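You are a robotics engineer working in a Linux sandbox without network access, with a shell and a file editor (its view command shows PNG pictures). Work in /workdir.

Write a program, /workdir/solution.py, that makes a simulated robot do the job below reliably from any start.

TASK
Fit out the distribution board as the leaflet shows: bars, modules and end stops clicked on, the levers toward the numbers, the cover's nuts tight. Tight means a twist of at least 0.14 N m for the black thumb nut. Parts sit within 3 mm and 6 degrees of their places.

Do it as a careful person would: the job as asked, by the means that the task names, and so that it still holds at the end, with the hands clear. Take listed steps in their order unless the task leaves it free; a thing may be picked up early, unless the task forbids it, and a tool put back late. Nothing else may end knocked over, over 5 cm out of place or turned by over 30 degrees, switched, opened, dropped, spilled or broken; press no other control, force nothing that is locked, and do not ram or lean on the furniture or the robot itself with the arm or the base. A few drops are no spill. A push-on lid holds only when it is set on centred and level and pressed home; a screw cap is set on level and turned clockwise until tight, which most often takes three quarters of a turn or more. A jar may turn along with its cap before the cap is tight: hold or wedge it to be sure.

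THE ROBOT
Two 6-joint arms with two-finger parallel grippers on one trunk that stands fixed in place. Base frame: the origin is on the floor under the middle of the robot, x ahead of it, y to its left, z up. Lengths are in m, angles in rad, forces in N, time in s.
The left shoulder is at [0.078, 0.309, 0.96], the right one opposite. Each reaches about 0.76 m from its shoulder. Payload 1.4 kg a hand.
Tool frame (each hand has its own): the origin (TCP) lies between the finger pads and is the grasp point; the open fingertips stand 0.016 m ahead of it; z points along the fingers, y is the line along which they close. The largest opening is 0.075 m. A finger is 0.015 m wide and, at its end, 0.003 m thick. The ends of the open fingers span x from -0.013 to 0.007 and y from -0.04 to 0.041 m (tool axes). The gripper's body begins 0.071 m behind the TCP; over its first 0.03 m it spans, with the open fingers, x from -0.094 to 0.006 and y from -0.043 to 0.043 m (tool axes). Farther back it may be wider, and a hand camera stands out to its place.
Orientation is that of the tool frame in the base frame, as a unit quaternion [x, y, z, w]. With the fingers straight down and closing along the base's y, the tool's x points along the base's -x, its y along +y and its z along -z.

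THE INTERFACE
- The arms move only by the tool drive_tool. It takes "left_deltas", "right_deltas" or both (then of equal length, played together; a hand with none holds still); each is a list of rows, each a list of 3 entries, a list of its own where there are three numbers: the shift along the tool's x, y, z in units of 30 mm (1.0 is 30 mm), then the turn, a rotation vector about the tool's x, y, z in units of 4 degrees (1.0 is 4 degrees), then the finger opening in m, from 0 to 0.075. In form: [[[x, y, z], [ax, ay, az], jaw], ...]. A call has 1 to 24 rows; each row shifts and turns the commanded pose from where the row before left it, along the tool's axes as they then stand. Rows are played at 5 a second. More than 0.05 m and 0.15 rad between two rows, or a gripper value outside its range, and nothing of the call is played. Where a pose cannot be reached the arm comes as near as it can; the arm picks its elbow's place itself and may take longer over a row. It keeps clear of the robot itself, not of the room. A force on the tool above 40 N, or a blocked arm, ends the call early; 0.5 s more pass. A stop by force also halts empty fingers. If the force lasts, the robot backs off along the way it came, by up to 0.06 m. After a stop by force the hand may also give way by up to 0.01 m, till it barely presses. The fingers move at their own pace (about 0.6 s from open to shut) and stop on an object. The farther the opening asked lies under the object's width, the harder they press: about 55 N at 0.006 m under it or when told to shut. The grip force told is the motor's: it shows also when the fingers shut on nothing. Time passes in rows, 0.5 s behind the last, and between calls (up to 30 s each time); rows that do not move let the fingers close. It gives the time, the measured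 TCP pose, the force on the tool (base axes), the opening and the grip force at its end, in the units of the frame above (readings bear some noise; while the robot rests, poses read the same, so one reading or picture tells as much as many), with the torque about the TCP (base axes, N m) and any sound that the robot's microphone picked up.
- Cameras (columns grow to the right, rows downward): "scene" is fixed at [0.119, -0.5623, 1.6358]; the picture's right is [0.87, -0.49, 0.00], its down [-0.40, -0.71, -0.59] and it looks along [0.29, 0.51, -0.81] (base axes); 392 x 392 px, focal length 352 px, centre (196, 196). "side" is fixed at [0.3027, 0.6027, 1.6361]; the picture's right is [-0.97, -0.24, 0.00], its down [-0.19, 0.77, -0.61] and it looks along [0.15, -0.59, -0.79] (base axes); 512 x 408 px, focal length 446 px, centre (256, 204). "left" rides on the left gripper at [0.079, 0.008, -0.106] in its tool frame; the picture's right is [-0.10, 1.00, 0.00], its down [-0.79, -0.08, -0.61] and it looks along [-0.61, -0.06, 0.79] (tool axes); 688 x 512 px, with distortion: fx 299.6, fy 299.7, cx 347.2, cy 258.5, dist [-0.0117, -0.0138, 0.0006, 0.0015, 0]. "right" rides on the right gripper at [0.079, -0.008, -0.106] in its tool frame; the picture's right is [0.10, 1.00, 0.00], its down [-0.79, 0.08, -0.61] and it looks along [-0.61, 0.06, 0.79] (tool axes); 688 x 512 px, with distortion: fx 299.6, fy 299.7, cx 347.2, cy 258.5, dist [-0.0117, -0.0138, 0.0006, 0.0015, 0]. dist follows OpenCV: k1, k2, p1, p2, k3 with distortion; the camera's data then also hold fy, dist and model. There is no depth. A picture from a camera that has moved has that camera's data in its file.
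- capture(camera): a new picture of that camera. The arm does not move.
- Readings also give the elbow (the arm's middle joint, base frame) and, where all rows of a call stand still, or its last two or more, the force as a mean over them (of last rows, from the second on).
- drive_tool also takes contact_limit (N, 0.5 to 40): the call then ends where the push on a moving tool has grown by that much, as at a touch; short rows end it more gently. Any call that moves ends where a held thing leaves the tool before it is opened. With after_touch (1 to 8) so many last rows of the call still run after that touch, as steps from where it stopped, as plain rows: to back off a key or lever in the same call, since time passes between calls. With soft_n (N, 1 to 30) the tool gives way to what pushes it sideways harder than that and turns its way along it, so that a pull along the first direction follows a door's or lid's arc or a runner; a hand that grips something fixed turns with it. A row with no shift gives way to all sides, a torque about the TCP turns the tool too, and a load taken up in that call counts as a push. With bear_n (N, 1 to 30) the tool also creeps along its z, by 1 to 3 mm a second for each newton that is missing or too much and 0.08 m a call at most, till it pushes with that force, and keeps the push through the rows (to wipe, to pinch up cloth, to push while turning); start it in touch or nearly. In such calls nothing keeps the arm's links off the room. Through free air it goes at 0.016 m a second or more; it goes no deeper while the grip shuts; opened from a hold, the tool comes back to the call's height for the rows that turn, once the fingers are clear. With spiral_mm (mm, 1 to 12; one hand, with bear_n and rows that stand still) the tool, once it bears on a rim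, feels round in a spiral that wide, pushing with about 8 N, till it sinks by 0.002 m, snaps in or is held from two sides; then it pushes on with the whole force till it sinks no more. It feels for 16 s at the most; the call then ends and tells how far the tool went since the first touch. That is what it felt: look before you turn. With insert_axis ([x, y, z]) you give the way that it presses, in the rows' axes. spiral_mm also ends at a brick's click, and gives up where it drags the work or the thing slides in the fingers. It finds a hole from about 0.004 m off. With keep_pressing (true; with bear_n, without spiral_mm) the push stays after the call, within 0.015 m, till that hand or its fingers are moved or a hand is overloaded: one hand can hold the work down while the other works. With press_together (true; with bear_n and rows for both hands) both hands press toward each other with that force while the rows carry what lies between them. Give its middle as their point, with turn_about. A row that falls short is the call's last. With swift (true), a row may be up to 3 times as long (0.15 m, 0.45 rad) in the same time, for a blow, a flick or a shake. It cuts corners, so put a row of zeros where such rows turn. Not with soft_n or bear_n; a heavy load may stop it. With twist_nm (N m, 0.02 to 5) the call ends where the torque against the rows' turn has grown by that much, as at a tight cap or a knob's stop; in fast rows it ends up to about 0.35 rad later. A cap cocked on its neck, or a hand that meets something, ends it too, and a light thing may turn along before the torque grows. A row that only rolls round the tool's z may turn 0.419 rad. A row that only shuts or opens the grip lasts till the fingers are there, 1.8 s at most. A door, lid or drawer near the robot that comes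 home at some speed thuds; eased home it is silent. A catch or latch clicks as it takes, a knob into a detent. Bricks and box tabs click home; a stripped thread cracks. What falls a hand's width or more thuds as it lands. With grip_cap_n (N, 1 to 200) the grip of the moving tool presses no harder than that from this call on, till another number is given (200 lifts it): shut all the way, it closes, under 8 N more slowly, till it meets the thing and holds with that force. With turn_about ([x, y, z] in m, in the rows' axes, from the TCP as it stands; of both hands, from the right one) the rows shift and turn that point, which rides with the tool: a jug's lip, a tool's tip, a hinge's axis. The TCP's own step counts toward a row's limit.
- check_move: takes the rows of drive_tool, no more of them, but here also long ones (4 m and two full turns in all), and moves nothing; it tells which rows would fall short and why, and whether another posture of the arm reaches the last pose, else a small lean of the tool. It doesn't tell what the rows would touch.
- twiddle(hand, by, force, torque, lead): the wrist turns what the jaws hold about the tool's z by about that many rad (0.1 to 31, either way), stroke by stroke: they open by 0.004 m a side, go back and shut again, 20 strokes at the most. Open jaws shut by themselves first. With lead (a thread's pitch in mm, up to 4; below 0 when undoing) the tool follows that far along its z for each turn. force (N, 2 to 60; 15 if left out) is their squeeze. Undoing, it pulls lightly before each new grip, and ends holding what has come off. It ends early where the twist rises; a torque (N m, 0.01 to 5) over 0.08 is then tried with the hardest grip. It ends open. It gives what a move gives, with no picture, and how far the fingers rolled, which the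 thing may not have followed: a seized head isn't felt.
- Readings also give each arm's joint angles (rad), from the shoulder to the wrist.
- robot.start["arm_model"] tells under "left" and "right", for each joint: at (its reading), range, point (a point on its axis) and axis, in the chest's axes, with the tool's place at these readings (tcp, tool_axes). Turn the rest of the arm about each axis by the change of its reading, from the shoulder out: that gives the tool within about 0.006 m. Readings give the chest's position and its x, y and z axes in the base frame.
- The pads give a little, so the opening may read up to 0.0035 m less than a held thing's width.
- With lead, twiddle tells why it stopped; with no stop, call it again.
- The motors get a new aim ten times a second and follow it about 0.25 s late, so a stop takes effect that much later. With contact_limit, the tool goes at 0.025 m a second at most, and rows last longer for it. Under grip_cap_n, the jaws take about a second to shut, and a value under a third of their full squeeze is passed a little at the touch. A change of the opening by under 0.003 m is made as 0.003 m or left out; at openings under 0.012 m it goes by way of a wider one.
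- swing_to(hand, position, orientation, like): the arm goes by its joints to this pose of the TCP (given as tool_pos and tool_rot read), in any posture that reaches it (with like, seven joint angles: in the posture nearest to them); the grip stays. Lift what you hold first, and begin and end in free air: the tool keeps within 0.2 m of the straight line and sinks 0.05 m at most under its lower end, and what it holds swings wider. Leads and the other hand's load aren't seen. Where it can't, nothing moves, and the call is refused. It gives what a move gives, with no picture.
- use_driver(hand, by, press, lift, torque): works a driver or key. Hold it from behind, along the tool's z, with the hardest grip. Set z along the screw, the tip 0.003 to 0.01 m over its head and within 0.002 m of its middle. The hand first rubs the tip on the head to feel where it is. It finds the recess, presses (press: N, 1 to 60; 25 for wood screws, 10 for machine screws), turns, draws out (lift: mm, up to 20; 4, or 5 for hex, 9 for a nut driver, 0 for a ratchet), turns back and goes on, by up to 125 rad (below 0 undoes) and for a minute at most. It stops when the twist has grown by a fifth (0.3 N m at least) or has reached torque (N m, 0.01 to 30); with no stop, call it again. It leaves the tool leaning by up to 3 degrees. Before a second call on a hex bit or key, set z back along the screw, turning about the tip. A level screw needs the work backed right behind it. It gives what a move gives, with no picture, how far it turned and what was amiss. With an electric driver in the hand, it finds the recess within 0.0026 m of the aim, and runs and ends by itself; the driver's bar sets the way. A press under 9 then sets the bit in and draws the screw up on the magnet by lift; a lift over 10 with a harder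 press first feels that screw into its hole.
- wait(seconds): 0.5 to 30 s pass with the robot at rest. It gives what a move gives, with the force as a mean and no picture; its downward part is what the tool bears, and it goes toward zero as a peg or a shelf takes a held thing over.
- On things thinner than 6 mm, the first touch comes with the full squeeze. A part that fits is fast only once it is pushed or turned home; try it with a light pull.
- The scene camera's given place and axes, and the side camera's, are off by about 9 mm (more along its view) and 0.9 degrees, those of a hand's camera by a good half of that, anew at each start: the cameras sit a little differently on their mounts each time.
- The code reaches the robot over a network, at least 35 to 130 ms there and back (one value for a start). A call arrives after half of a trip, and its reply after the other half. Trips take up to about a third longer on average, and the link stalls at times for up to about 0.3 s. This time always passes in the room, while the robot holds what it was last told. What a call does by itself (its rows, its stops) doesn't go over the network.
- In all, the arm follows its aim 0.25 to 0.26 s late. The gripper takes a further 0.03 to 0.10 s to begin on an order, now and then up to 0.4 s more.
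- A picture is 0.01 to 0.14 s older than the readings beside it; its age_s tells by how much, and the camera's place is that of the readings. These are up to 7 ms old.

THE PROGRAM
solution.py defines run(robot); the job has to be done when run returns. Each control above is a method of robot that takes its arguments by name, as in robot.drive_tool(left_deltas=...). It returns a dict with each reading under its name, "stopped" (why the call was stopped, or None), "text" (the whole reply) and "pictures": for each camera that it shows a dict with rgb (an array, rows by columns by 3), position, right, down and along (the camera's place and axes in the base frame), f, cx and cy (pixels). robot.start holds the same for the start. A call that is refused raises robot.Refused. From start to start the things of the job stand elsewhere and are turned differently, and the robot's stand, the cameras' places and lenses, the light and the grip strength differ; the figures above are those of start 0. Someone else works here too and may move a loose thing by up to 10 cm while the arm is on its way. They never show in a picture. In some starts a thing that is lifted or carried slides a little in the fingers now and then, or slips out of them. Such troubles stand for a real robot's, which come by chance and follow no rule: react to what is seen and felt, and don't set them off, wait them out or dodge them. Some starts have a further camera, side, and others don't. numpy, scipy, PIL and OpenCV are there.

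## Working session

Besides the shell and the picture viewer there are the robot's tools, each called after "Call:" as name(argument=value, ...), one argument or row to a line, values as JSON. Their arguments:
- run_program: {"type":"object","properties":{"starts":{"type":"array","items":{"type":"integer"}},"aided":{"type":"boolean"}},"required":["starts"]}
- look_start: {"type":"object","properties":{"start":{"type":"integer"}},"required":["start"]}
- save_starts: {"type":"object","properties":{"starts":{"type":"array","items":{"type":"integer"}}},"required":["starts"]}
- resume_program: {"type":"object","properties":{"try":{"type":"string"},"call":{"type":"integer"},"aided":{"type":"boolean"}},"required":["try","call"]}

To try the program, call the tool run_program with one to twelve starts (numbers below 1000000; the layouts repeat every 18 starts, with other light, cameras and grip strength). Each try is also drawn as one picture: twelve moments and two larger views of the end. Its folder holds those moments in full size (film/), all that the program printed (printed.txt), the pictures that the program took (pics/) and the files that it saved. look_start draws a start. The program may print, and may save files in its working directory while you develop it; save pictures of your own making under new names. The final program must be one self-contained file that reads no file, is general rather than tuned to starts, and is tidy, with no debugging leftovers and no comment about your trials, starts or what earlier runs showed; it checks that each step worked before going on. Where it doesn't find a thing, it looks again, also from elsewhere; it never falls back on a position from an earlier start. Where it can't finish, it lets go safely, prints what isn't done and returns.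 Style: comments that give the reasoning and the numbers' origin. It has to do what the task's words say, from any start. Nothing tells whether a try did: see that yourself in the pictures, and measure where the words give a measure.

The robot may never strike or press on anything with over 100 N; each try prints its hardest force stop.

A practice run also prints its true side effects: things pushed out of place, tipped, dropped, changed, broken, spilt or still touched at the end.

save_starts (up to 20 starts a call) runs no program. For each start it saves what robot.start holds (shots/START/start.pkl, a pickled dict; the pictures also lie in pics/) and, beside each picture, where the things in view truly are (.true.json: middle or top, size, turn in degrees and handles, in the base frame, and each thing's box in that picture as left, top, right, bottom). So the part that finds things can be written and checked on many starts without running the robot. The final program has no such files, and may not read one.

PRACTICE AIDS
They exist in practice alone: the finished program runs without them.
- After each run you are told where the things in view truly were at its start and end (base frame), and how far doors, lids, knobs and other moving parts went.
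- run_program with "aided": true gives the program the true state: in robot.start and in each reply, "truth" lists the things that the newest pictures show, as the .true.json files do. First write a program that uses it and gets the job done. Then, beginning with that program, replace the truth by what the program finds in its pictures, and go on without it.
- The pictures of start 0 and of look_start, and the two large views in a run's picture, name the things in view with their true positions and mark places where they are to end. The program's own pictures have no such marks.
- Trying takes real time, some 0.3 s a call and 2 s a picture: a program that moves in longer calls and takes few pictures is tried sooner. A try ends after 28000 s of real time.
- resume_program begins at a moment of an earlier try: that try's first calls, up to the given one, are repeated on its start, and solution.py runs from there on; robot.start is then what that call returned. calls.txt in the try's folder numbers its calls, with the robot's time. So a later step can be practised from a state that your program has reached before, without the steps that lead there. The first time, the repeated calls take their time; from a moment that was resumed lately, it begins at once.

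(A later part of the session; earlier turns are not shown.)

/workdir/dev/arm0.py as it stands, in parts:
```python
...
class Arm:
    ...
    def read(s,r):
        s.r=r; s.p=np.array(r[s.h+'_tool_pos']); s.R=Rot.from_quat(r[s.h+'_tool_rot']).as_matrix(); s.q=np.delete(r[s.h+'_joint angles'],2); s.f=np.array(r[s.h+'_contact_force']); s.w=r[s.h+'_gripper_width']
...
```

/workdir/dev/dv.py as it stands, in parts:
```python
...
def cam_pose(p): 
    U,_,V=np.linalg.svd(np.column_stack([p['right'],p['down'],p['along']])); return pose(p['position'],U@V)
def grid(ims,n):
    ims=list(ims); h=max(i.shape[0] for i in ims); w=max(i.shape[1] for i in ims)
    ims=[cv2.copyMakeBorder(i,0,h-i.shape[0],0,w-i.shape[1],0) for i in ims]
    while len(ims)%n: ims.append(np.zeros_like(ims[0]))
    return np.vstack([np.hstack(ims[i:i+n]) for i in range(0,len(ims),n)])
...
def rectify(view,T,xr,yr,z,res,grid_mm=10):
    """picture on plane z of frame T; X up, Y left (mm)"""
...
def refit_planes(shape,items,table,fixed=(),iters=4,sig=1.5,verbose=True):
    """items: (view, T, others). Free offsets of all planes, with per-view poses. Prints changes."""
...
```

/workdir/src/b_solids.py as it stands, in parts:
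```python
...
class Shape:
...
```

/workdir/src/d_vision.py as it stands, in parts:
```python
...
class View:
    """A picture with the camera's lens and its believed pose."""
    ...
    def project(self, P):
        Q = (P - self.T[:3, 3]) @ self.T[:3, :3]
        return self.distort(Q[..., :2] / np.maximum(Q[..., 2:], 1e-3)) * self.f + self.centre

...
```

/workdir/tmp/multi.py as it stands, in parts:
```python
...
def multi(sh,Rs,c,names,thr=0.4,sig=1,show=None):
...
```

```bash
cd /workdir; cat src/d_vision.py dev/dv.py
```

```text
# ---------------------------------------------------------------------------
# Fitting shapes to the edges of a picture
# ---------------------------------------------------------------------------
# Steps of log colour are split into brightness and two hues. Shadows and wood
# grain change mostly the brightness, so the hues count for more.
TO_FEATURES = np.array([[1 / 3, 1 / 3, 1 / 3], [1.6, -1.6, 0], [0.8, 0.8, -1.6]])
DARK = 14.0  # grey levels added before taking logarithms, about the grain of a dark patch


class View:
    """A picture with the camera's lens and its believed pose."""

    def __init__(self, picture, T):
        self.rgb = np.asarray(picture["rgb"])
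        self.smooth = cv2.GaussianBlur(self.rgb.astype(np.float32), (0, 0), 0.7)
        self.f = np.array([picture["f"], picture.get("fy", picture["f"])], float)
        # The given centre counts from the picture's corner, pixel indices from the first pixel's middle.
        self.centre = np.array([picture["cx"], picture["cy"]], float) - 0.5
        self.k = np.array(picture.get("dist", np.zeros(5)), float)
        self.size = np.array(self.rgb.shape[1::-1])
        self.T = T
        self.hand = []  # bodies that ride with the camera

    def distort(self, xy):
        x, y, k = xy[..., 0], xy[..., 1], self.k
        r2 = np.minimum(x * x + y * y, 4.0)
        s = 1 + r2 * (k[0] + r2 * (k[1] + r2 * k[4]))
        return np.stack([x * s + 2 * k[2] * x * y + k[3] * (r2 + 2 * x * x),
                         y * s + k[2] * (r2 + 2 * y * y) + 2 * k[3] * x * y], -1)

    def project(self, P):
        Q = (P - self.T[:3, 3]) @ self.T[:3, :3]
        return self.distort(Q[..., :2] / np.maximum(Q[..., 2:], 1e-3)) * self.f + self.centre

    def rays(self, uv):
        goal = (np.asarray(uv, float) - self.centre) / self.f
        xy = goal.copy()
        for _ in range(5):
            xy += goal - self.distort(xy)
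        d = np.concatenate([xy, np.ones(xy.shape[:-1] + (1,))], -1) @ self.T[:3, :3].T
        return d / np.linalg.norm(d, axis=-1, keepdims=True)

    def inside(self, uv, border=3):
        return ((uv >= border) & (uv <= self.size - 1 - border)).all(-1)

    def sample(self, uv, image=None):
        uv = np.asarray(uv, np.float32)
        return cv2.remap(self.smooth if image is None else image, uv[..., 0], uv[..., 1], cv2.INTER_LINEAR,
                         borderMode=cv2.BORDER_REPLICATE)


class Edges:
    """The samples of some bodies' edges that should show in a view, with the colour step expected at each."""

    def __init__(self, view, bodies, others, table, limit=450):
        P = np.vstack([apply(b.T, b.shape.points) for b in bodies])
        tangent = np.vstack([b.shape.tangents @ b.T[:3, :3].T for b in bodies])
        self.index = np.arange(len(P))
        eye = view.T[:3, 3]
        ray = P - eye
        reach = np.linalg.norm(ray, axis=1)
        ray /= reach[:, None]
        side = np.cross(ray, tangent)
        sine = np.linalg.norm(side, axis=1)
        keep = np.nonzero(view.inside(view.project(P), 5) & (sine > 0.25) & (ray @ view.T[:3, 2] > 0.3))[0]
        if len(keep) > 4 * limit:
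            keep = keep[np.random.default_rng(0).permutation(len(keep))[:4 * limit]]
        P, tangent, ray, reach, side = P[keep], tangent[keep], ray[keep], reach[keep], side[keep] / sine[keep, None]
        n = len(P)
        # Look half a pixel to either side of each sample.
        both = np.vstack([ray - side * 0.5 / view.f[0], ray + side * 0.5 / view.f[0]])
        dist, paint, normal, owner = cast(list(bodies) + list(others) + view.hand, eye, both, table)
        dist, paint, owner = dist.reshape(2, n), paint.reshape(2, n), owner.reshape(2, n)
        normal = normal.reshape(2, n, 3)
        slack = 1.0 * MM + 0.006 * reach
        mine = (owner >= 0) & (owner < len(bodies)) & (np.abs(dist - reach) < slack)
        visible = mine.any(0) & (dist.min(0) > reach - slack) & (paint != PAINT["unknown"]).all(0)
        # Light comes mostly from above, so tops are brighter than sides.
        shade = 0.68 + 0.32 * (normal @ table[:3, 2])
        look = np.log(PALETTE[paint] * shade[..., None] + DARK) @ TO_FEATURES.T
        step = look[1] - look[0]
        same = paint[0] == paint[1]
        corner = (np.einsum("ij,ij->i", normal[0], normal[1]) < 0.6) | (np.abs(dist[0] - dist[1]) > 3 * slack)
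        size = np.linalg.norm(step, axis=1)
        # Where only the lighting tells two faces apart, or one is shiny, either may be the brighter.
        shiny = np.isin(paint, [PAINT["rail"], PAINT["steel"]]).any(0) & (paint != PAINT["slot"]).all(0)
        self.unsigned = (size < 0.2) | shiny & (np.linalg.norm(step[:, 1:], axis=1) < 0.3)
        step[self.unsigned] = (0.15, 0, 0)
        chosen = np.nonzero(visible & (corner | ~same))[0]
        if len(chosen) > limit:
            chosen = chosen[np.random.default_rng(0).permutation(len(chosen))[:limit]]
        self.index, self.unsigned, self.step = keep[chosen], self.unsigned[chosen], step[chosen]
        self.P, self.side, self.tangent = P[chosen], side[chosen], tangent[chosen]
        self.paint = paint[:, chosen]
        self.size = np.linalg.norm(self.step, axis=1)
        self.weight = np.where(same[chosen] | self.unsigned, 0.4, 1.0)

    def __len__(self):
        return len(self.P)

    def in_picture(self, view, P):
        """Pixels of the samples, the edges' normals there and pixels per metre across them."""
        uv = view.project(P)
        along = view.project(P + 1e-4 * self.tangent) - uv
        along /= np.linalg.norm(along, axis=1, keepdims=True) + 1e-12
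        normal = np.stack([-along[:, 1], along[:, 0]], 1)
        gain = np.einsum("ij,ij->i", view.project(P + 1e-4 * self.side) - uv, normal) / 1e-4
        return uv, normal * np.sign(gain)[:, None], np.abs(gain)

    def strength(self, change):
        """How well measured steps of log colour (samples along the first axis) agree with the expected ones, -1 to 1."""
        shape = (len(self),) + (1,) * (change.ndim - 2)
        direction = (self.step / self.size[:, None]) @ TO_FEATURES
        s = np.einsum("i...k,ik->i...", change, direction.astype(np.float32))
        s = np.where(self.unsigned.reshape(shape), np.abs(s), s)
        return s / (np.abs(s) + (0.06 + 0.22 * self.size).reshape(shape))

    def measure(self, view, P, span):
        """Look across each edge for the step: offsets in pixels, their strengths, and the pixels per metre."""
        uv, normal, gain = self.in_picture(view, P)
        offsets = np.arange(-math.ceil(span) - 2, math.ceil(span) + 2.01, 0.5)
        line = uv[:, None] + offsets[:, None] * normal[:, None]
        along = normal[:, None, ::-1] * (1.1, -1.1)
        colour = (view.sample(line) + view.sample(line + along) + view.sample(line - along)) / 3
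        logs = np.log(colour + DARK)
        score = self.strength(logs[:, 6:] - logs[:, :-6])
        offsets = offsets[3:-3]
        peak = (score[:, 1:-1] >= score[:, :-2]) & (score[:, 1:-1] > score[:, 2:])
        k = np.where(peak, score[:, 1:-1] * np.exp(-0.5 * (offsets[1:-1] / (0.8 * span)) ** 2), -1).argmax(1) + 1
        rows = np.arange(len(k))
        found = np.where(peak[rows, k - 1] & view.inside(uv), np.maximum(score[rows, k], 0), 0)
        # Logarithms would pull a blurred edge toward its dark side: place it by the plain colours.
        jump = colour[rows, k + 6] - colour[rows, k]
        slope = np.einsum("ijk,ik->ij", colour[:, 2:] - colour[:, :-2], jump)
        window = k[:, None] + np.arange(0, 5)
        window = np.clip(window + (slope[rows[:, None], window].argmax(1) - 2)[:, None], 0, slope.shape[1] - 1)
        mass = slope[rows[:, None], window]
        mass = np.maximum(mass - 0.9 * np.maximum(mass.min(1, keepdims=True), 0), 0) + 1e-9
        place = (mass * window).sum(1) / mass.sum(1)
        return offsets[0] + 0.5 * (place - 2), found, gain


class Fit:
    """A rigid correction of some bodies: the move, its covariance about the pivot, and how well the edges agree."""

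    def __init__(self, move, pivot, covariance, score, count):
        self.move, self.pivot, self.covariance, self.score, self.count = move, pivot, covariance, score, count


def coarse_search(view, edges, pivot, prior):
    """Try moves drawn from the prior, narrowing on the best; gives the twist whose edges agree best."""
    pick = np.random.default_rng(1).permutation(len(edges))[:140]
    few = object.__new__(Edges)
    few.__dict__ = {name: (value if name == "paint" else value[pick]) for name, value in edges.__dict__.items()}
    uv, normal, _ = few.in_picture(view, few.P)
    arm = few.P - pivot
    moves = [np.tile(e, (len(arm), 1)) for e in np.eye(3)] + [np.cross(e, arm) for e in np.eye(3)]
    flow = np.stack([(view.project(few.P + 1e-4 * m) - uv) / 1e-4 for m in moves], -1)
    # Modes of the prior, scaled so that a unit of each moves the picture by one pixel.
    root = np.linalg.cholesky(prior + 1e-14 * np.eye(6))
    _, spread, modes = np.linalg.svd(flow.reshape(-1, 6) @ root / math.sqrt(len(arm)), full_matrices=False)
    basis = root @ modes.T / spread
    if spread[0] < 1.5:
        return np.zeros(6)
    rng = np.random.default_rng(2)
    best = np.zeros((1, 6))
    for width, blur, count in ((1e9, 2.0, 900), (5.0, 1.5, 500), (2.5, 1.0, 300)):
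        if width > 1e8 and spread[0] < 5:
            continue
        tries = best[rng.integers(len(best), size=count)]
        tries[len(best):] += rng.normal(size=(count - len(best), 6)) * np.minimum(1.2 * spread, width)
        tries[:len(best)] = best
        at = uv[:, None] + np.einsum("ijk,nk->inj", flow @ basis, tries)
        logs = view.logs(blur)
        reach = (1.3 * blur + 0.5) * normal[:, None]
        change = view.sample(at + reach, logs) - view.sample(at - reach, logs)
        score = (few.strength(change) * view.inside(at, 1)).T @ few.weight / few.weight.sum()
        score -= 0.01 * ((tries / spread) ** 2).sum(1)
        best = tries[np.argsort(-score)[:8]]
    return basis @ best[0]


def view_logs(self, blur):
    cache = self.__dict__.setdefault("blurred", {})
    if blur not in cache:
        cache[blur] = np.log(cv2.GaussianBlur(self.smooth, (0, 0), blur) + DARK)
    return cache[blur]


View.logs = view_logs


def fit(view, bodies, others, table, pivot, prior, carry=False, search=True):
    """Move the bodies as one so that their edges match the picture.

    prior is the covariance of the twist about the pivot. With carry, the doubt lies in the camera's pose, so the
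    other bodies and the table move along.
    """
    twist = np.zeros(6)
    information = np.linalg.inv(prior + 1e-14 * np.eye(6))
    covariance, score, edges = prior, 0.0, []
    for stage, spans in enumerate(((), (5, 3.5), (2.5, 2, 2))):
        if stage == 0 and not search:
            continue
        move = twisted(np.eye(4), twist, pivot)
        around = [Body(b.shape, move @ b.T) for b in others] if carry else others
        edges = Edges(view, [Body(b.shape, move @ b.T) for b in bodies], around, move @ table if carry else table)
        if len(edges) < 8:
            return Fit(np.eye(4), pivot, prior, 0.0, len(edges))
        if stage == 0:
            twist = coarse_search(view, edges, pivot, prior)
        home = apply(inv(move), edges.P)
        for span in spans:
            P = apply(twisted(np.eye(4), twist, pivot), home)
            offset, found, gain = edges.measure(view, P, span)
            J = np.hstack([edges.side, np.cross(P - pivot - twist[:3], edges.side)]) * gain[:, None]
            step = np.zeros(6)
            for _ in range(4):
                # Errors of 0.6 px, shared by neighbouring samples, so that many count as at most 60.
                w = edges.weight * found ** 2 / (1 + ((offset - J @ step) / (0.3 * span)) ** 2) ** 2
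                w *= 2.5 / 0.6 ** 2 * min(1.0, 60 / max(w.sum() * 2.5, 1))
                covariance = np.linalg.inv(J.T @ (J * w[:, None]) + information)
                step = covariance @ (J.T @ (w * offset) - information @ twist)
            twist = twist + step
            agree = np.minimum(found / 0.5, 1) * np.exp(-0.5 * ((offset - J @ step) / 0.9) ** 2)
            score = float(agree @ edges.weight / edges.weight.sum())
    return Fit(twisted(np.eye(4), twist, pivot), pivot, covariance, score, len(edges))


def spread(shift, turn, about=None, pivot=None):
    """Covariance of a twist about the pivot, from standard deviations (mm, degrees) of one about another point."""
    S = np.diag(np.concatenate([np.broadcast_to(shift, 3) * MM, np.broadcast_to(turn, 3) * DEG]) ** 2)
    return S if about is None else moved_covariance(S, about, pivot)


def moved_covariance(S, about, pivot):
    A = np.eye(6)
    A[:3, 3:] = -skew(pivot - about)
    return A @ S @ A.T
"""development helpers"""
import sys,pickle,glob,os,time
for _f in sorted(glob.glob('/workdir/src/[a-y]_*.py')): exec(compile(open(_f).read(),_f,'exec'))
np.set_printoptions(precision=3,suppress=True,linewidth=170)
def cam_pose(p): 
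    U,_,V=np.linalg.svd(np.column_stack([p['right'],p['down'],p['along']])); return pose(p['position'],U@V)
def grid(ims,n):
    ims=list(ims); h=max(i.shape[0] for i in ims); w=max(i.shape[1] for i in ims)
    ims=[cv2.copyMakeBorder(i,0,h-i.shape[0],0,w-i.shape[1],0) for i in ims]
    while len(ims)%n: ims.append(np.zeros_like(ims[0]))
    return np.vstack([np.hstack(ims[i:i+n]) for i in range(0,len(ims),n)])
def overlay(view,bodies,others,table,size=None,s=2,label='',pad=25,gamma=1.0,full=False):
    es=[Edges(view,[b],[o for o in list(bodies)+list(others) if o is not b],table,limit=3000) for b in bodies]
    uv=np.vstack([view.project(e.P) for e in es])
    x0=y0=0; x1,y1=view.size
    if len(uv) and not full:
        x0,y0=np.maximum(uv.min(0)-pad,0).astype(int); x1,y1=np.minimum(uv.max(0)+pad,view.size).astype(int)
    if size: s=min(size[0]/(x1-x0),size[1]/(y1-y0))
    im=np.ascontiguousarray(view.rgb[y0:y1,x0:x1,::-1])
    if gamma!=1: im=(255*(im/255.)**gamma).astype('u1')
    im=cv2.resize(im,None,fx=s,fy=s,interpolation=cv2.INTER_CUBIC)
    for e in es:
        if not len(e): continue
        uv,n,_=e.in_picture(view,e.P)
        for u,m in zip(uv,n):
            c=(u-[x0,y0]+0.5)*s-0.5; t=np.array([-m[1],m[0]])*2
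            cv2.line(im,tuple(np.round((c-t)*16).astype(int)),tuple(np.round((c+t)*16).astype(int)),(255,0,255),1,cv2.LINE_AA,4)
    im=np.ascontiguousarray(im[::-1,::-1]); cv2.putText(im,label,(3,14),0,0.5,(0,255,255),1); return im
def rectify(view,T,xr,yr,z,res,grid_mm=10):
    """picture on plane z of frame T; X up, Y left (mm)"""
    xs=np.arange(xr[1],xr[0],-res); ys=np.arange(yr[1],yr[0],-res)
    P=np.stack(np.broadcast_arrays(xs[:,None],ys[None,:],float(z)),-1)*MM
    uv=view.project(apply(T,P)).astype('f4'); im=cv2.remap(np.ascontiguousarray(view.rgb[...,::-1]),uv[...,0],uv[...,1],cv2.INTER_CUBIC)
    if grid_mm:
      for x in range(int(np.ceil(xr[0]/grid_mm))*grid_mm,int(xr[1]),grid_mm):
        cv2.putText(im,str(x),(0,int((xr[1]-x)/res)+4),0,0.35,(0,255,255))
        for y in range(int(np.ceil(yr[0]/grid_mm))*grid_mm,int(yr[1]),grid_mm): cv2.circle(im,(int(round((yr[1]-y)/res)),int(round((xr[1]-x)/res))),1,(255,0,255),-1)
      for y in range(int(np.ceil(yr[0]/grid_mm))*grid_mm,int(yr[1]),grid_mm): cv2.putText(im,str(y),(int((yr[1]-y)/res)-8,10),0,0.35,(0,255,255))
    return im
def refit_planes(shape,items,table,fixed=(),iters=4,sig=1.5,verbose=True):
    """items: (view, T, others). Free offsets of all planes, with per-view poses. Prints changes."""
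    nP=len(shape.planes); d=np.zeros(nP); tw=np.zeros((len(items),6))
    E=[Edges(v,[Body(shape,T)],o,(table if table is not None else T),limit=3000) for v,T,o in items]
    for it in range(iters):
        span=[4,3,2.5,2,2,2][it]; N=nP+6*len(items); rows=[];res=[];ws=[]
        for k,((v,T,o),e) in enumerate(zip(items,E)):
            src=shape.source[e.index]; i1=shape.first[src[:,0]]+src[:,1]; i2=shape.first[src[:,0]]+src[:,2]
            A=np.stack([shape.planes[i1,:3],shape.planes[i2,:3]],1).astype(float); Ai=T[:3,:3]@np.linalg.pinv(A)
            P=e.P+Ai[:,:,0]*d[i1,None]+Ai[:,:,1]*d[i2,None]; P=apply(twisted(np.eye(4),tw[k],T[:3,3]),P)
            off,found,gain=e.measure(v,P,span); J=np.zeros((len(P),N)); r=np.arange(len(P))
            J[r,i1]=np.einsum('ij,ij->i',Ai[:,:,0],e.side)*gain; J[r,i2]=np.einsum('ij,ij->i',Ai[:,:,1],e.side)*gain
            J[:,nP+6*k:nP+6*k+6]=np.hstack([e.side,np.cross(P-T[:3,3],e.side)])*gain[:,None]
            rows.append(J); res.append(off); ws.append(found**2*e.weight*4)
        J=np.vstack(rows); r=np.concatenate(res); w0=np.concatenate(ws)
        pr=np.r_[np.full(nP,1/(sig*MM)**2),np.tile([1/.01**2]*3+[1/.03**2]*3,len(items))]
        for k,s in enumerate(shape.solids):
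            sl=slice(shape.first[k],shape.first[k]+len(s.planes))
            if s.print_only: pr[sl][np.abs(s.planes[:,2])>.9]=1e10
        for k,n in fixed:
            s=shape.solids[k]; pr[shape.first[k]:shape.first[k]+len(s.planes)][np.abs(s.planes[:,:3]@n)>.9]=1e11
        x=np.r_[d,tw.ravel()]; st=np.zeros(N)
        for _ in range(4):
            w=w0/(1+((r-J@st)/(0.35*span))**2)**2; H=J.T@(J*w[:,None])+np.diag(pr); st=np.linalg.solve(H,J.T@(w*r)-pr*x)
        x+=st; d=x[:nP]; tw=x[nP:].reshape(-1,6)
    sd=np.sqrt(np.diag(np.linalg.inv(H)))[:nP]; names=list(COLOURS)
    for k,s in enumerate(shape.solids):
        if s.smooth and len(s.planes)>8:
            sl=slice(shape.first[k],shape.first[k]+len(s.planes)); n=s.planes[:,:3]; m=np.abs(n[:,2])<.5
            W=1/sd[sl][m]; c=np.linalg.lstsq(np.c_[n[m,:2],np.ones(m.sum())]*W[:,None],d[sl][m]*W,rcond=None)[0]
            top=np.argmax(n[:,2]); print(k,names[s.paint],'rod centre',np.round((s.corners.mean(0)[:2]+c[:2])*1e3,1),'dr %.1f'%(c[2]*1e3),'top %.1f'%((s.corners[:,2].max()+d[sl][top])*1e3)); continue
        out=[]
        for ax in range(3):
            for sg in(-1,1):
                j=np.argmax(s.planes[:,ax]*sg); g=shape.first[k]+j
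                out.append(('%6.1f'%(sg*(-s.planes[j,3]+d[g])*1e3))+('?' if sd[g]>0.6*MM else ' '))
        print('%2d %-8s'%(k,names[s.paint]),'x',out[0],out[1],'y',out[2],out[3],'z',out[4],out[5])
    return [twisted(T,t) for (v,T,o),t in zip(items,tw)]
```

```bash
cd /workdir; cat dev/kin.py dev/arm0.py tmp/mod.py tmp/multi.py; cat solution.py
```

```text
import numpy as np
from scipy.spatial.transform import Rotation as Rot
np.set_printoptions(precision=4,suppress=True,linewidth=170)
DOWN=np.diag([-1.,1,-1])
def rz(a): c,s=np.cos(a),np.sin(a); return np.array([[c,-s,0],[s,c,0],[0,0,1.]])
def ry(a): c,s=np.cos(a),np.sin(a); return np.array([[c,0,s],[0,1.,0],[-s,0,c]])
def rx(a): c,s=np.cos(a),np.sin(a); return np.array([[1.,0,0],[0,c,-s],[0,s,c]])
D=np.pi/180
LO=np.array([-2.583,-1.536,0.035,-1.536,0.035,-2.059]); HI=np.array([3.019,2.059,3.054,1.536,3.107,2.059])
L1=0.264; L2=np.hypot(0.245,0.06); A2=np.arctan2(0.06,0.245)
WT=np.array([-0.044,0,-0.1663])
def fk(h,q):
    s=1 if h=='right' else -1
    R=rz(s*q[0]); p=np.array([0.06,-0.3*s,0.96])+R@[0.02,0,0]
    R=R@ry(q[1]); p=p+R@[0,0,L1]
    R=R@ry(q[2]-np.pi/2); p=p+R@[0.245,0,0.06]
    R=R@ry(q[3]-np.pi/2); p=p+R@[0,0,-0.074]
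    R=R@rx(-s*(q[4]-np.pi/2))@rz(-s*q[5])@DOWN
    return p-R@WT,R
def ik(h,p,R):
    s=1 if h=='right' else -1
    W=p+R@WT-[0.06,-0.3*s,0.96]
    a=np.arctan2(W[1],W[0]); M=rz(-a)@R@DOWN
    b=np.arcsin(np.clip(-M[1,2],-1,1)); pit=np.arctan2(M[0,2],M[2,2]); c=np.arctan2(M[1,0],M[1,1])
    x=np.hypot(W[0],W[1])-0.02+0.074*np.sin(pit); z=W[2]+0.074*np.cos(pit)
    d=np.hypot(x,z); ce=(d*d-L1*L1-L2*L2)/(2*L1*L2)
    e=np.arccos(np.clip(ce,-1,1))
    q2=np.arctan2(x,z)-np.arctan2(L2*np.sin(e),L1+L2*np.cos(e))
    q3=e+A2
    q4=pit+np.pi-q2-q3
    return np.array([s*a,q2,q3,q4,np.pi/2-s*b,-s*c]),L1+L2-d
def margin(h,p,R):
    q,slack=ik(h,p,R)
    return min((q-LO).min(),(HI-q).min(),slack*10)
from kin import *
import pickle
class Arm:
    def __init__(s,robot,h):
        s.robot=robot; s.h=h; s.read(robot.start); s.cp=s.p.copy(); s.cR=s.R.copy(); s.jaw=0.075; s.log=[]
    def read(s,r):
        s.r=r; s.p=np.array(r[s.h+'_tool_pos']); s.R=Rot.from_quat(r[s.h+'_tool_rot']).as_matrix(); s.q=np.delete(r[s.h+'_joint angles'],2); s.f=np.array(r[s.h+'_contact_force']); s.w=r[s.h+'_gripper_width']
    def say(s,r,tag=''):
        extra=[l for l in r['text'].split('\n') if not l.startswith(('left_','right_','chest','time_s','truth')) and 'joints allow' not in l]
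        print(tag,s.h,'t %.1f'%r['time_s'],'p',np.round(s.p,4),'err mm',np.round((s.p-s.cp)*1e3,1),'deg',np.round(np.degrees(Rot.from_matrix(s.R@s.cR.T).as_rotvec()),1),'f',s.f,'w',s.w,r['stopped'] or '',extra or '')
    def swing(s,p,R):
        q,_=ik(s.h,np.array(p),R)
        r=s.robot.swing_to(hand=s.h,position=list(map(float,p)),orientation=Rot.from_matrix(R).as_quat().tolist(),like=np.insert(q,2,0).tolist())
        s.read(r); s.cp=np.array(p,float); s.cR=R; s.say(r,'swing'); return r
    def go(s,p,R=None,jaw=None,step=0.03,astep=0.12,hold=0,**kw):
        if jaw is not None: s.jaw=jaw
        if R is None: R=s.cR
        p=np.array(p,float)
        p0,R0=(s.cp,s.cR)
        rv=Rot.from_matrix(R0.T@R).as_rotvec()
        n=int(max(1,np.ceil(np.linalg.norm(p-p0)/step),np.ceil(np.linalg.norm(rv)/astep)))
        rows=[];Rk=R0
        for i in range(n):
            rows.append([(Rk.T@(p-p0)/n/0.03).tolist(),(np.degrees(rv)/n/4).tolist(),s.jaw])
            Rk=Rk@Rot.from_rotvec(rv/n).as_matrix()
        rows+=[[[0,0,0],[0,0,0],s.jaw]]*hold
        for i in range(0,len(rows),24):
            r=s.robot.drive_tool(**{s.h+'_deltas':rows[i:i+24]},**kw); s.read(r)
            if r['stopped']: break
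        s.cp=p; s.cR=R; s.say(r,'go')
        return r
    def snap(s):
        r=s.robot.capture(camera=s.h); s.log.append(dict(h=s.h,p=s.p,R=s.R,q=s.q,w=s.w,pic=r['pictures'][s.h])); return r['pictures'][s.h]
def frame(z,xhint):
    z=np.array(z,float); z/=np.linalg.norm(z); x=np.array(xhint,float); x=x-z*(x@z); x/=np.linalg.norm(x)
    return np.column_stack([x,np.cross(z,x),z])
def view_pose(hands,T,az,el,dist,zmin=0.83,amax=28):
    """pose whose camera looks at T from azimuth az (direction of looking), el degrees off the vertical"""
    T=np.array(T,float); want=rz(az*D)@np.array([np.sin(el*D),0,-np.cos(el*D)]); best=None
    rng=np.random.default_rng(0)
    for h in hands:
      for k in range(6000):
        R=rz(rng.uniform(-180,180)*D)@ry(-rng.uniform(0,70)*D)@DOWN@rz(rng.uniform(-180,180)*D)
        dt=R.T@want; a=np.clip(np.arctan2(-dt[0],dt[2]),8*D,amax*D); b=np.clip(np.arcsin(dt[1]),-18*D,18*D)
        dirn=R@np.array([-np.sin(a)*np.cos(b),np.sin(b),np.cos(a)*np.cos(b)])
        sc=np.arccos(np.clip(dirn@want,-1,1))/D+0.15*abs(a/D-18)+0.15*abs(b/D)+(3 if h=='right' else 0)
        if best and sc>best[0]: continue
        c=T-dirn*dist; p=c-R@[0.079,0,-0.106]
        pts=[p+R@v for v in ([0,.04,.016],[0,-.04,.016],[.11,0,-.1],[-.094,.045,-.07],[-.094,-.045,-.07])]
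        if min(x[2] for x in pts)<zmin or max(x[0] for x in pts)>0.77 or margin(h,p,R)<0.1: continue
        best=(sc,h,p,R)
    return best
def make_base():
    P='plastic'
    cols='red black yellow blue blue red green red green'.split(); ys=[108,72,36,18,0,-18,-36,-54,-72,-90,-108]
    cells=list(zip([122]+ys,ys+[-122]))
    S=[box((-80,80),(-146,146),(0,3),P),box((76,80),(-146,146),(3,25),P),box((-76,76),(142,146),(3,25),P),box((-76,76),(-146,-142),(3,25),P),
     box((-80,-76),(72.5,146),(3,25),P),box((-80,-76),(-47.5,47.5),(3,25),P),box((-80,-76),(-146,-72.5),(3,25),P),
     box((-17.5,17.5),(-122,122),(3,10.5),'rail'),box((27,33),(-119,119),(3,5.5),P),box((-33,-27),(-119,119),(3,5.5),P),
     box((53,69),(15,109),(3,12.4),P),box((53,69),(-109,-15),(3,12.4),P),rod(0,133,5.7,(3,65),P),rod(0,-133,5.7,(3,65),P),rod(0,133,3,(65,76),'steel'),rod(0,-133,3,(65,76),'steel')]
    S+=[rod(61,y,2.2,(12.4,17.5),P,8) for y in (100,24,-24,-100)]
    S+=[decal((-52,-44),(a,b),3,c) for a,b,c in zip(ys[1:],ys,cols)]
    S+=[decal((-3,3),(b+3,a-3),10.5,'slot') for a,b in cells]
    return Shape(S)
def module(w,colour):
    h=w/2-0.2; P='plastic'
    S=[box((-42.5,42.5),(-h,h),(5,46),P),box((-42.5,-18),(-h,h),(0,5),P),box((18,42.5),(-h,h),(0,5),P),box((-22.5,22.5),(-h,h),(46,70),P)]
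    if colour:
        S+=[box((-18,-12),(-h+3,h-3),(70,76),colour),decal((8,21),(-h+1,h-1),70,colour),decal((-12,-3),(-h+3,h-3),70,'slot')]
        for y in ([0] if w<20 else [-9,9]):
            S+=[decal((s*36.5-2,s*36.5+2),(y-4,y+4),46,'black') for s in (-1,1)]
    return Shape(S,2.5)
exec(open('dev/dv.py').read()); exec(open('tmp/mod.py').read())
L={l['n']:l for l in pickle.load(open('runs/005_start0/log.pkl','rb'))}
def mk(l):
    v=View(l['pic'],cam_pose(l['pic'])); v.hand=hand_bodies(pose(l['p'],l['R']),l['w']); return v
def lay(sh,c,R):
    T=pose((0,0,0),R); p=apply(T,sh.corners); m=(p.max(0)+p.min(0))/2; return pose((c[0]-m[0],c[1]-m[1],0.74-p[:,2].min()),R)
def multi(sh,Rs,c,names,thr=0.4,sig=1,show=None):
    items=[];ims=[]
    for n in names:
        v=mk(L[n]); best=None
        for k,R in enumerate(Rs):
            T=lay(sh,c,R); tab=pose((0,0,0.74))
            for sg in (sig,0.3):
                f=fit(v,[Body(sh,T)],[],tab,T[:3,3],spread(9*sg,2.5*sg),carry=True); T=f.move@T; tab=f.move@tab
            if best is None or f.score>best[0]: best=(f.score,k,T,tab)
        print(n,round(best[0],2),best[1],best[2][:3,3]); ims.append(overlay(v,[Body(sh,best[2])],[],best[3],(450,400),label=n))
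        if best[0]>thr: items.append((v,best[2],[]))
    return items,ims,best[3]
if __name__=='__main__':
  ims=[]
  sh=module(18,'blue'); items,im,tab=multi(sh,[rz(22*DEG)],(0.343,0.208),['blue','blue2','main2','main3','main']); ims+=im[:2]
  Ts=refit_planes(sh,items,tab,fixed=[(0,X)],iters=5,sig=2)
  r=[rectify(items[0][0],Ts[0],(-45,45),(-15,15),70,0.15,5),rectify(items[1][0],Ts[1],(-45,45),(-15,15),70,0.15,5),rectify(items[1][0],Ts[1],(-45,45),(-15,15),46,0.15,5)]
  sh=module(36,'red'); items,im,tab=multi(sh,[rz(a*DEG)@rx(s*90*DEG) for a in (-49,131,41,-139) for s in (1,-1)],(0.365,0.316),['main','main2','main3','blue2']); ims+=im[:3]
  Ts=refit_planes(sh,items,tab,fixed=[(0,X)],iters=5,sig=2)
  r+=[rectify(items[2][0],Ts[2],(-45,45),(-22,22),70,0.15,5)]
  sh=module(36,'black'); items,im,tab=multi(sh,[rz(a*DEG)@rx(s*90*DEG) for a in (5,185,95,-85) for s in (1,-1)],(0.715,-0.26),['rcd']); ims+=im
  r+=[rectify(items[0][0],items[0][1],(-45,45),(-22,22),70,0.15,5)]
  cv2.imwrite('tmp/a.png',np.vstack([grid(ims,3),cv2.resize(np.hstack(r),(grid(ims,3).shape[1],600))]))
import sys; sys.path.insert(0,'/workdir/dev')
from arm0 import *
def run(robot):
    sys.stdout=open('log.txt','w',buffering=1)
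    t0=time.time(); print('T0',t0)
    A={h:Arm(robot,h) for h in ('left','right')}
    L,R=A['left'],A['right']
    data=[]
    def note(a,tag):
        data.append(dict(h=a.h,tag=tag,qc=ik(a.h,a.cp,a.cR)[0],q=a.q,p=a.p,R=a.R,f=a.f,tq=a.r[a.h+'_ft_torque']))
    # joint-space friction probe
    for a in (L,R):
        s=1 if a.h=='left' else -1
        p0=np.array([0.45,0.15*s,0.9]); R0=ry(-25*D)@DOWN
        a.swing(p0,R0); q0=ik(a.h,p0,R0)[0]; note(a,'swing')
        rng=np.random.default_rng(1); q=q0.copy()
        for k in range(14):
            q=q0+rng.uniform(-1,1,6)*0.1
            a.go(*fk(a.h,q),hold=1); note(a,'big')
        for sg in (1,-1):
          for k in range(8):
            q=q+sg*0.008
            a.go(*fk(a.h,q)); note(a,'small')
        a.go(a.cp,a.cR,hold=5); note(a,'hold')
        a.swing([0.3,0.45*s,0.99],ry(-10*D)@DOWN)
    pickle.dump(data,open('fric.pkl','wb'))
    print('wall',time.time()-t0,time.time())
    if robot.start['left_tool_pos'][1]<0.44 or robot.start['right_tool_pos'][1]>-0.48: return
    # the left camera looks at the right hand
    out=[]
    L.swing([0.36,0.10,0.96],frame([0.15,-1,-0.25],[0,0,-1]))
    for roll,jaw in ((-60,0.075),(-60,0.02),(-90,0.02),(-90,0.075),(0,0.075),(0,0.02),(90,0.075),(90,0.02),(45,0.04)):
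        R.swing([0.39,-0.07,0.94],rz(roll*D+45*D)@DOWN if False else rz((roll+20)*D)@DOWN)
        R.go(R.cp,jaw=jaw,hold=4); L.read(R.r); L.snap(); R.snap()
        out.append(dict(pic=L.log[-1]['pic'],own=R.log[-1]['pic'],p=R.p,R=R.R,w=R.w,q=R.q))
    pickle.dump(out,open('log.pkl','wb'))
import time
```

```bash
cd /workdir; cat > tmp/t.py <<'E'
exec(open('dev/dv.py').read())
L={l['n']:l for l in pickle.load(open('runs/005_start0/log.pkl','rb'))}
def cr(n,c,r=110,s=2):
    l=L[n]; v=View(l['pic'],cam_pose(l['pic'])); u=v.project(np.array(c)); x0,y0=np.clip((u-r).astype(int),0,[688-2*r,512-2*r])
    im=cv2.resize(np.ascontiguousarray(v.rgb[y0:y0+2*r,x0:x0+2*r,::-1][::-1,::-1]),None,fx=s,fy=s,interpolation=cv2.INTER_CUBIC); cv2.putText(im,n,(3,14),0,0.5,(0,255,255),1); return im
ims=[]
for n in ['entry','entry2','entry3','stop','stop2','bar','bar2','gbar','gbar2','nut','bus','bus2']:
    l=L[n]; print(n,l['T'],l['h'],np.round(l['pic']['position'],3)); ims.append(cr(n,l['T']))
cv2.imwrite('tmp/a.png',grid(ims,4))
E
python tmp/t.py; cat shots/0/pics/000_scene.true.json | head -c 3000; ls shots/0 shots/0/pics
```

```text
entry [0.532, 0.367, 0.75] left [0.481 0.38  0.895]
entry2 [0.532, 0.367, 0.75] left [0.453 0.265 0.838]
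entry3 [0.532, 0.367, 0.75] left [0.429 0.449 0.84 ]
stop [0.691, 0.212, 0.745] left [0.623 0.178 0.905]
stop2 [0.691, 0.212, 0.745] left [0.611 0.326 0.848]
bar [0.56, 0.28, 0.745] left [0.516 0.309 0.903]
bar2 [0.56, 0.28, 0.745] left [0.568 0.421 0.845]
gbar [0.34, -0.21, 0.745] right [ 0.297 -0.217  0.899]
gbar2 [0.34, -0.21, 0.745] left [ 0.278 -0.089  0.841]
nut [0.381, 0.091, 0.75] left [0.312 0.1   0.889]
bus [0.313, 0.073, 0.745] left [0.297 0.081 0.906]
bus2 [0.313, 0.073, 0.745] left [0.193 0.079 0.862]
{"time_s": 0.0, "things": [{"name": "black cable entry", "centre": [0.532, 0.367, 0.751], "size": [0.032, 0.014, 0.022], "yaw": 145.0, "tilt": 0, "foot_top_z": [0.74, 0.762], "box": [162, 115, 171, 122]}, {"name": "black cable entry", "centre": [0.541, -0.219, 0.751], "size": [0.032, 0.014, 0.022], "yaw": 108.0, "tilt": 0, "foot_top_z": [0.74, 0.762], "box": [253, 232, 266, 245]}, {"name": "copper busbar", "centre": [0.313, 0.073, 0.743], "size": [0.124, 0.006, 0.02], "yaw": 101.0, "tilt": 90, "foot_top_z": [0.74, 0.746], "box": [133, 186, 158, 212]}, {"name": "board cover", "centre": [0.676, -0.035, 0.771], "size": [0.292, 0.16, 0.061], "yaw": -90.0, "tilt": 0, "foot_top_z": [0.74, 0.801], "box": [216, 135, 311, 222]}, {"name": "wide red main switch", "centre": [0.365, 0.316, 0.758], "size": [0.036, 0.085, 0.076], "yaw": -139.0, "tilt": 90, "foot_top_z": [0.74, 0.776], "box": [118, 126, 146, 152]}, {"name": "wide black leakage breaker", "centre": [0.715, -0.26, 0.758], "size": [0.036, 0.085, 0.076], "yaw": -85.0, "tilt": 90, "foot_top_z": [0.74, 0.776], "box": [296, 206, 331, 237]}, {"name": "yellow band breaker", "centre": [0.575, 0.161, 0.778], "size": [0.018, 0.085, 0.076], "yaw": -102.0, "tilt": 0, "foot_top_z": [0.74, 0.816], "box": [192, 135, 217, 156]},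 {"name": "blue band breaker", "centre": [0.343, 0.208, 0.778], "size": [0.018, 0.085, 0.076], "yaw": -68.0, "tilt": 0, "foot_top_z": [0.74, 0.816], "box": [125, 148, 148, 175]}, {"name": "blue band breaker", "centre": [0.594, -0.281, 0.778], "size": [0.018, 0.085, 0.076], "yaw": -103.0, "tilt": 0, "foot_top_z": [0.74, 0.816], "box": [272, 233, 305, 255]}, {"name": "red band breaker", "centre": [0.461, -0.242, 0.778], "size": [0.018, 0.085, 0.076], "yaw": -87.0, "tilt": 0, "foot_top_z": [0.74, 0.816], "box": [230, 240, 257, 257]}, {"name": "green band breaker", "centre": [0.472, 0.216, 0.778], "size": [0.018, 0.085, 0.076], "yaw": -72.0, "tilt": 0, "foot_top_z": [0.74, 0.816], "box": [159, 133, 181, 160]}, {"name": "red band breaker", "centre": [0.443, 0.141, 0.778], "size": [0.018, 0.085, 0.076], "yaw": -90.0, "tilt": 0, "foot_top_z": [0.74, 0.816], "box": [160, 151, 185, 176]}, {"name": "green band breaker", "centre": [0.424, -0.332, 0.778], "size": [0.018, 0.085, 0.076], "yaw": -103.0, "tilt": 0, "foot_top_z": [0.74, 0.816]}, {"name": "plain blank module", "centre": [0.581, -0.366, 0.749], "size": [0.018, 0.085, 0.07], "yaw": 35.0, "tilt": 90, "foot_top_z": [0.74, 0.758], "box": [296, 258, 319, 291]}, {"name": "grey end stop", "centre": [0.691, 0.212, 0.745], "size": [0.01, 0.048, 0.04], "yaw": -42.0, "tilt": 90, "foot_top_z": [0.74, 0.75], "box": [218, 125, 231, 137]}, {"name": "black thumb nut", "centre": [0.381, 0.091, 0.747], "size": [0.022, 0.022, 0.014], "yaw": 96.0, "tilt": 0, "foot_top_z": [0.74, 0.754], "box": [159, 181, 166, 189]}]}shots/0:
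pics
start.pkl

shots/0/pics:
000_left.json
000_left.png
000_left.true.json
000_right.json
000_right.png
000_right.true.json
000_scene.json
000_scene.png
000_scene.true.json
000_side.json
000_side.png
000_side.true.json
```

View /workdir/tmp/a.png

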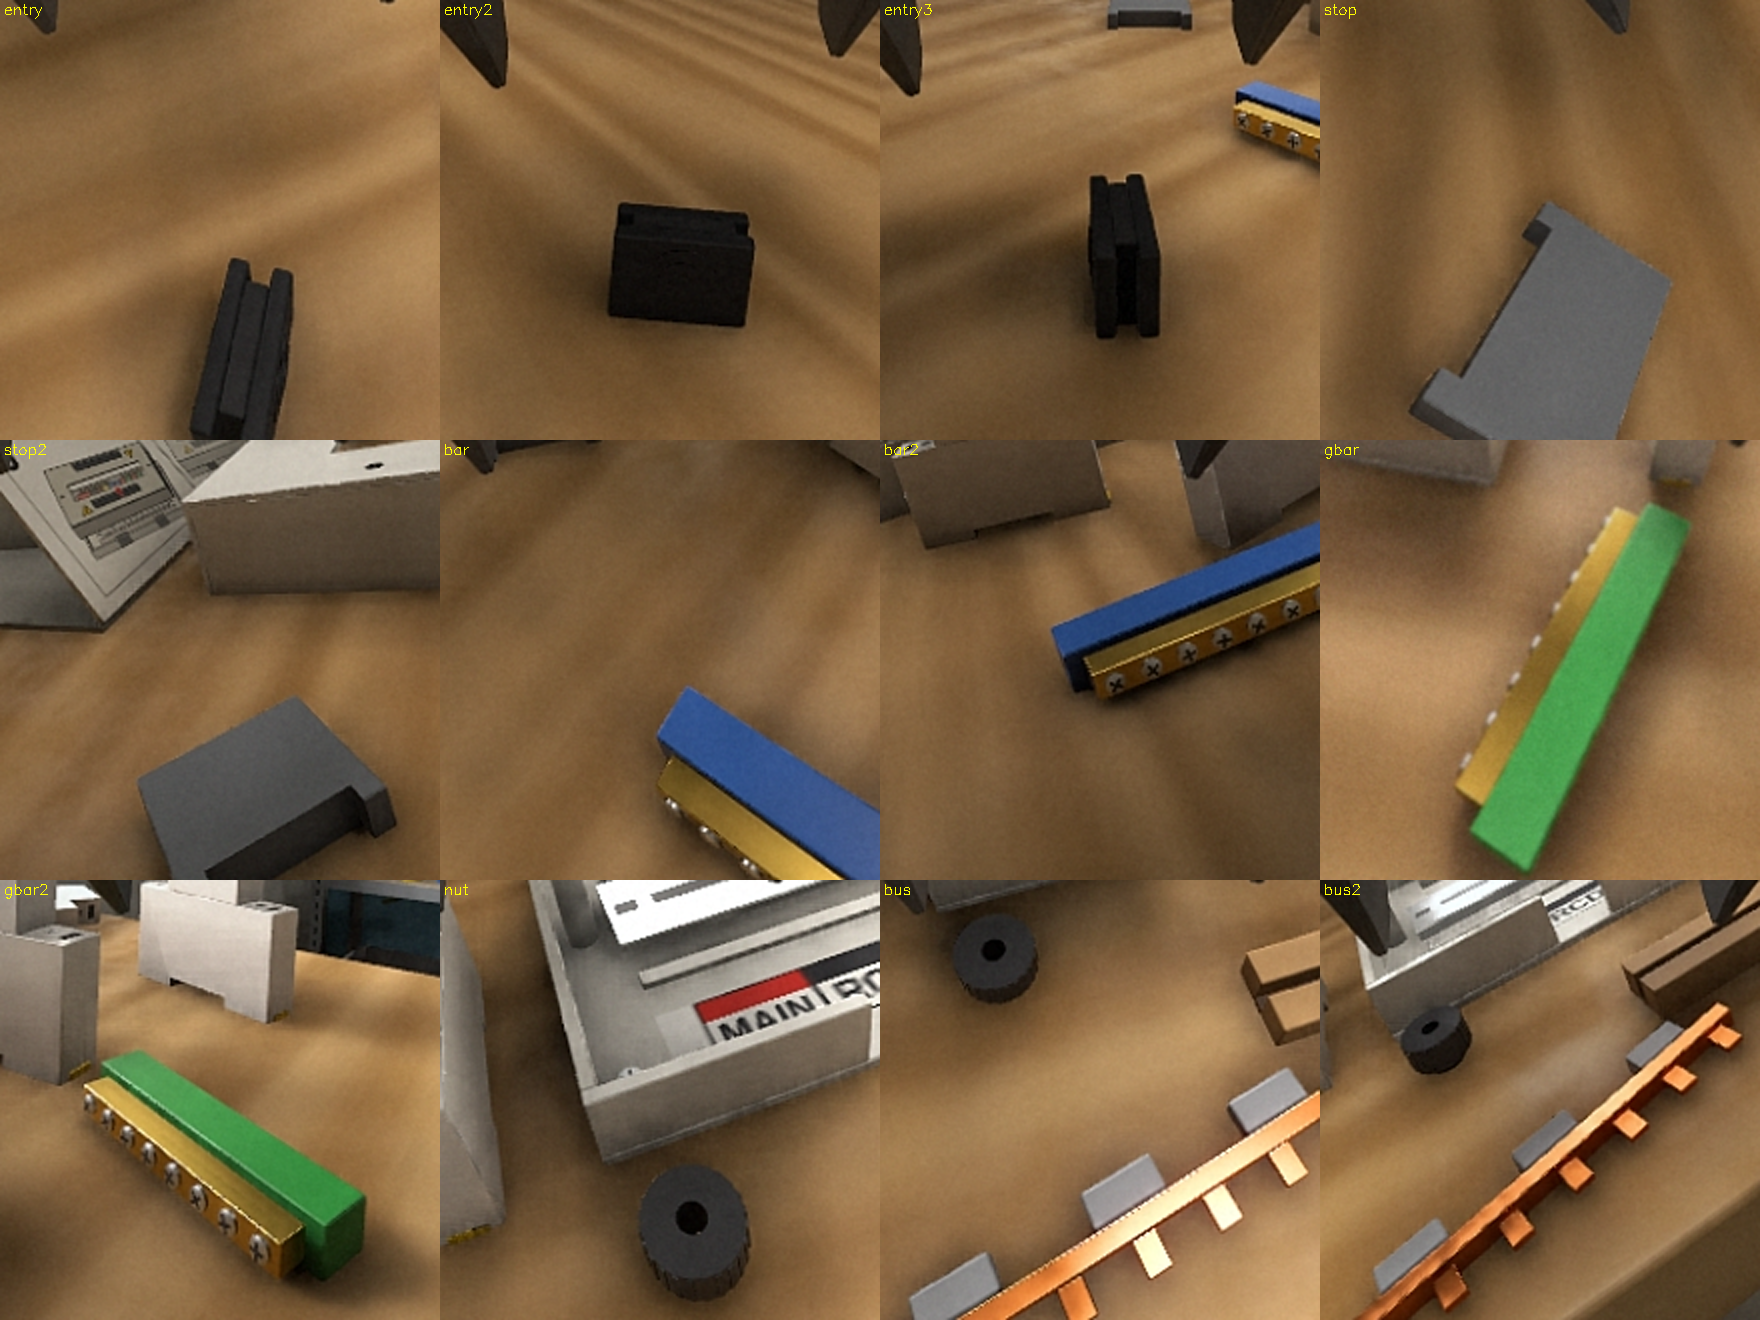

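```bash
cd /workdir; cat > tmp/t.py <<'E'
exec(open('tmp/multi.py').read().split("if __name__")[0])
ims=[]
stop=Shape([box((-24,24),(-5,5),(5,40),'grey'),box((-24,-18),(-5,5),(0,5),'grey'),box((18,24),(-5,5),(0,5),'grey')],2)
items,im,tab=multi(stop,[rz(a*DEG)@rx(s*90*DEG) for a in (48,228,138,-42) for s in (1,-1)],(0.691,0.212),['stop','stop2']); ims+=im
refit_planes(stop,items,tab,fixed=[(0,X),(0,Z)],iters=5,sig=2)
entry=Shape([box((-7,-2.5),(-16,16),(0,22),'black'),box((2.5,7),(-16,16),(0,22),'black'),box((-2.5,2.5),(-12,12),(0,22),'black')],2)
items,im,tab=multi(entry,[rz(55*DEG)],(0.532,0.367),['entry','entry2','entry3'],thr=0.2); ims+=im
refit_planes(entry,items,tab,fixed=[],iters=5,sig=1)
r=[rectify(v,T,(-12,12),(-20,20),22,0.09,5) for v,T,_ in items]
r=[(255*(np.clip(i/90.,0,1))).astype('u1') for i in r]
bar=Shape([box((-7,7),(-45,45),(0,10),'green'),box((-4,4),(-42,42),(10,17),'brass')],2.5)
items,im,tab=multi(bar,[rz(a*DEG)@ry(s*90*DEG) for a in range(0,180,10) for s in (1,-1)],(0.34,-0.21),['gbar','gbar2'],thr=0.1,sig=1.3); ims+=im
refit_planes(bar,items,tab,fixed=[],iters=6,sig=3)
nut=Shape([rod(0,0,11,(0,14),'black',20)],2)
items,im,tab=multi(nut,[np.eye(3)],(0.381,0.091),['nut','bus','bus2']); ims+=im
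refit_planes(nut,items,tab,fixed=[],iters=5,sig=1)
cv2.imwrite('tmp/a.png',grid(ims+r,4))
E
python tmp/t.py
```

```text
stop 0.93 3 [0.68  0.216 0.744]
stop2 0.93 3 [0.668 0.225 0.736]
 0 grey     x  -24.0    24.0  y   -5.0?    5.0? z    5.0    40.0 
 1 grey     x  -23.9?  -18.1? y   -5.0?    5.0? z    0.0     5.1 
 2 grey     x   17.9    23.9  y   -4.9?    4.9? z    0.2     4.4?
entry 0.86 0 [0.523 0.364 0.733]
entry2 0.83 0 [0.536 0.361 0.729]
entry3 0.87 0 [0.524 0.364 0.734]
 0 black    x   -7.0    -2.7  y  -16.1    16.2  z    0.3    21.9 
 1 black    x    2.6     7.0  y  -16.0    16.1  z    0.3    21.7 
 2 black    x   -2.6?    2.7? y  -12.3    12.1  z    0.1    21.7 
gbar 0.7 12 [ 0.343 -0.224  0.761]
gbar2 0.59 14 [ 0.346 -0.215  0.754]
 0 green    x   -6.5?    6.2? y  -45.5?   45.9? z   -0.3?   10.0?
 1 brass    x   -4.5?    4.9? y  -41.3?   41.0? z   10.5?   16.7?
nut 0.7 0 [0.371 0.086 0.736]
bus 0.69 0 [0.369 0.089 0.74 ]
bus2 0.48 0 [0.383 0.096 0.72 ]
0 black rod centre [0. 0.] dr 0.1 top 13.5
```

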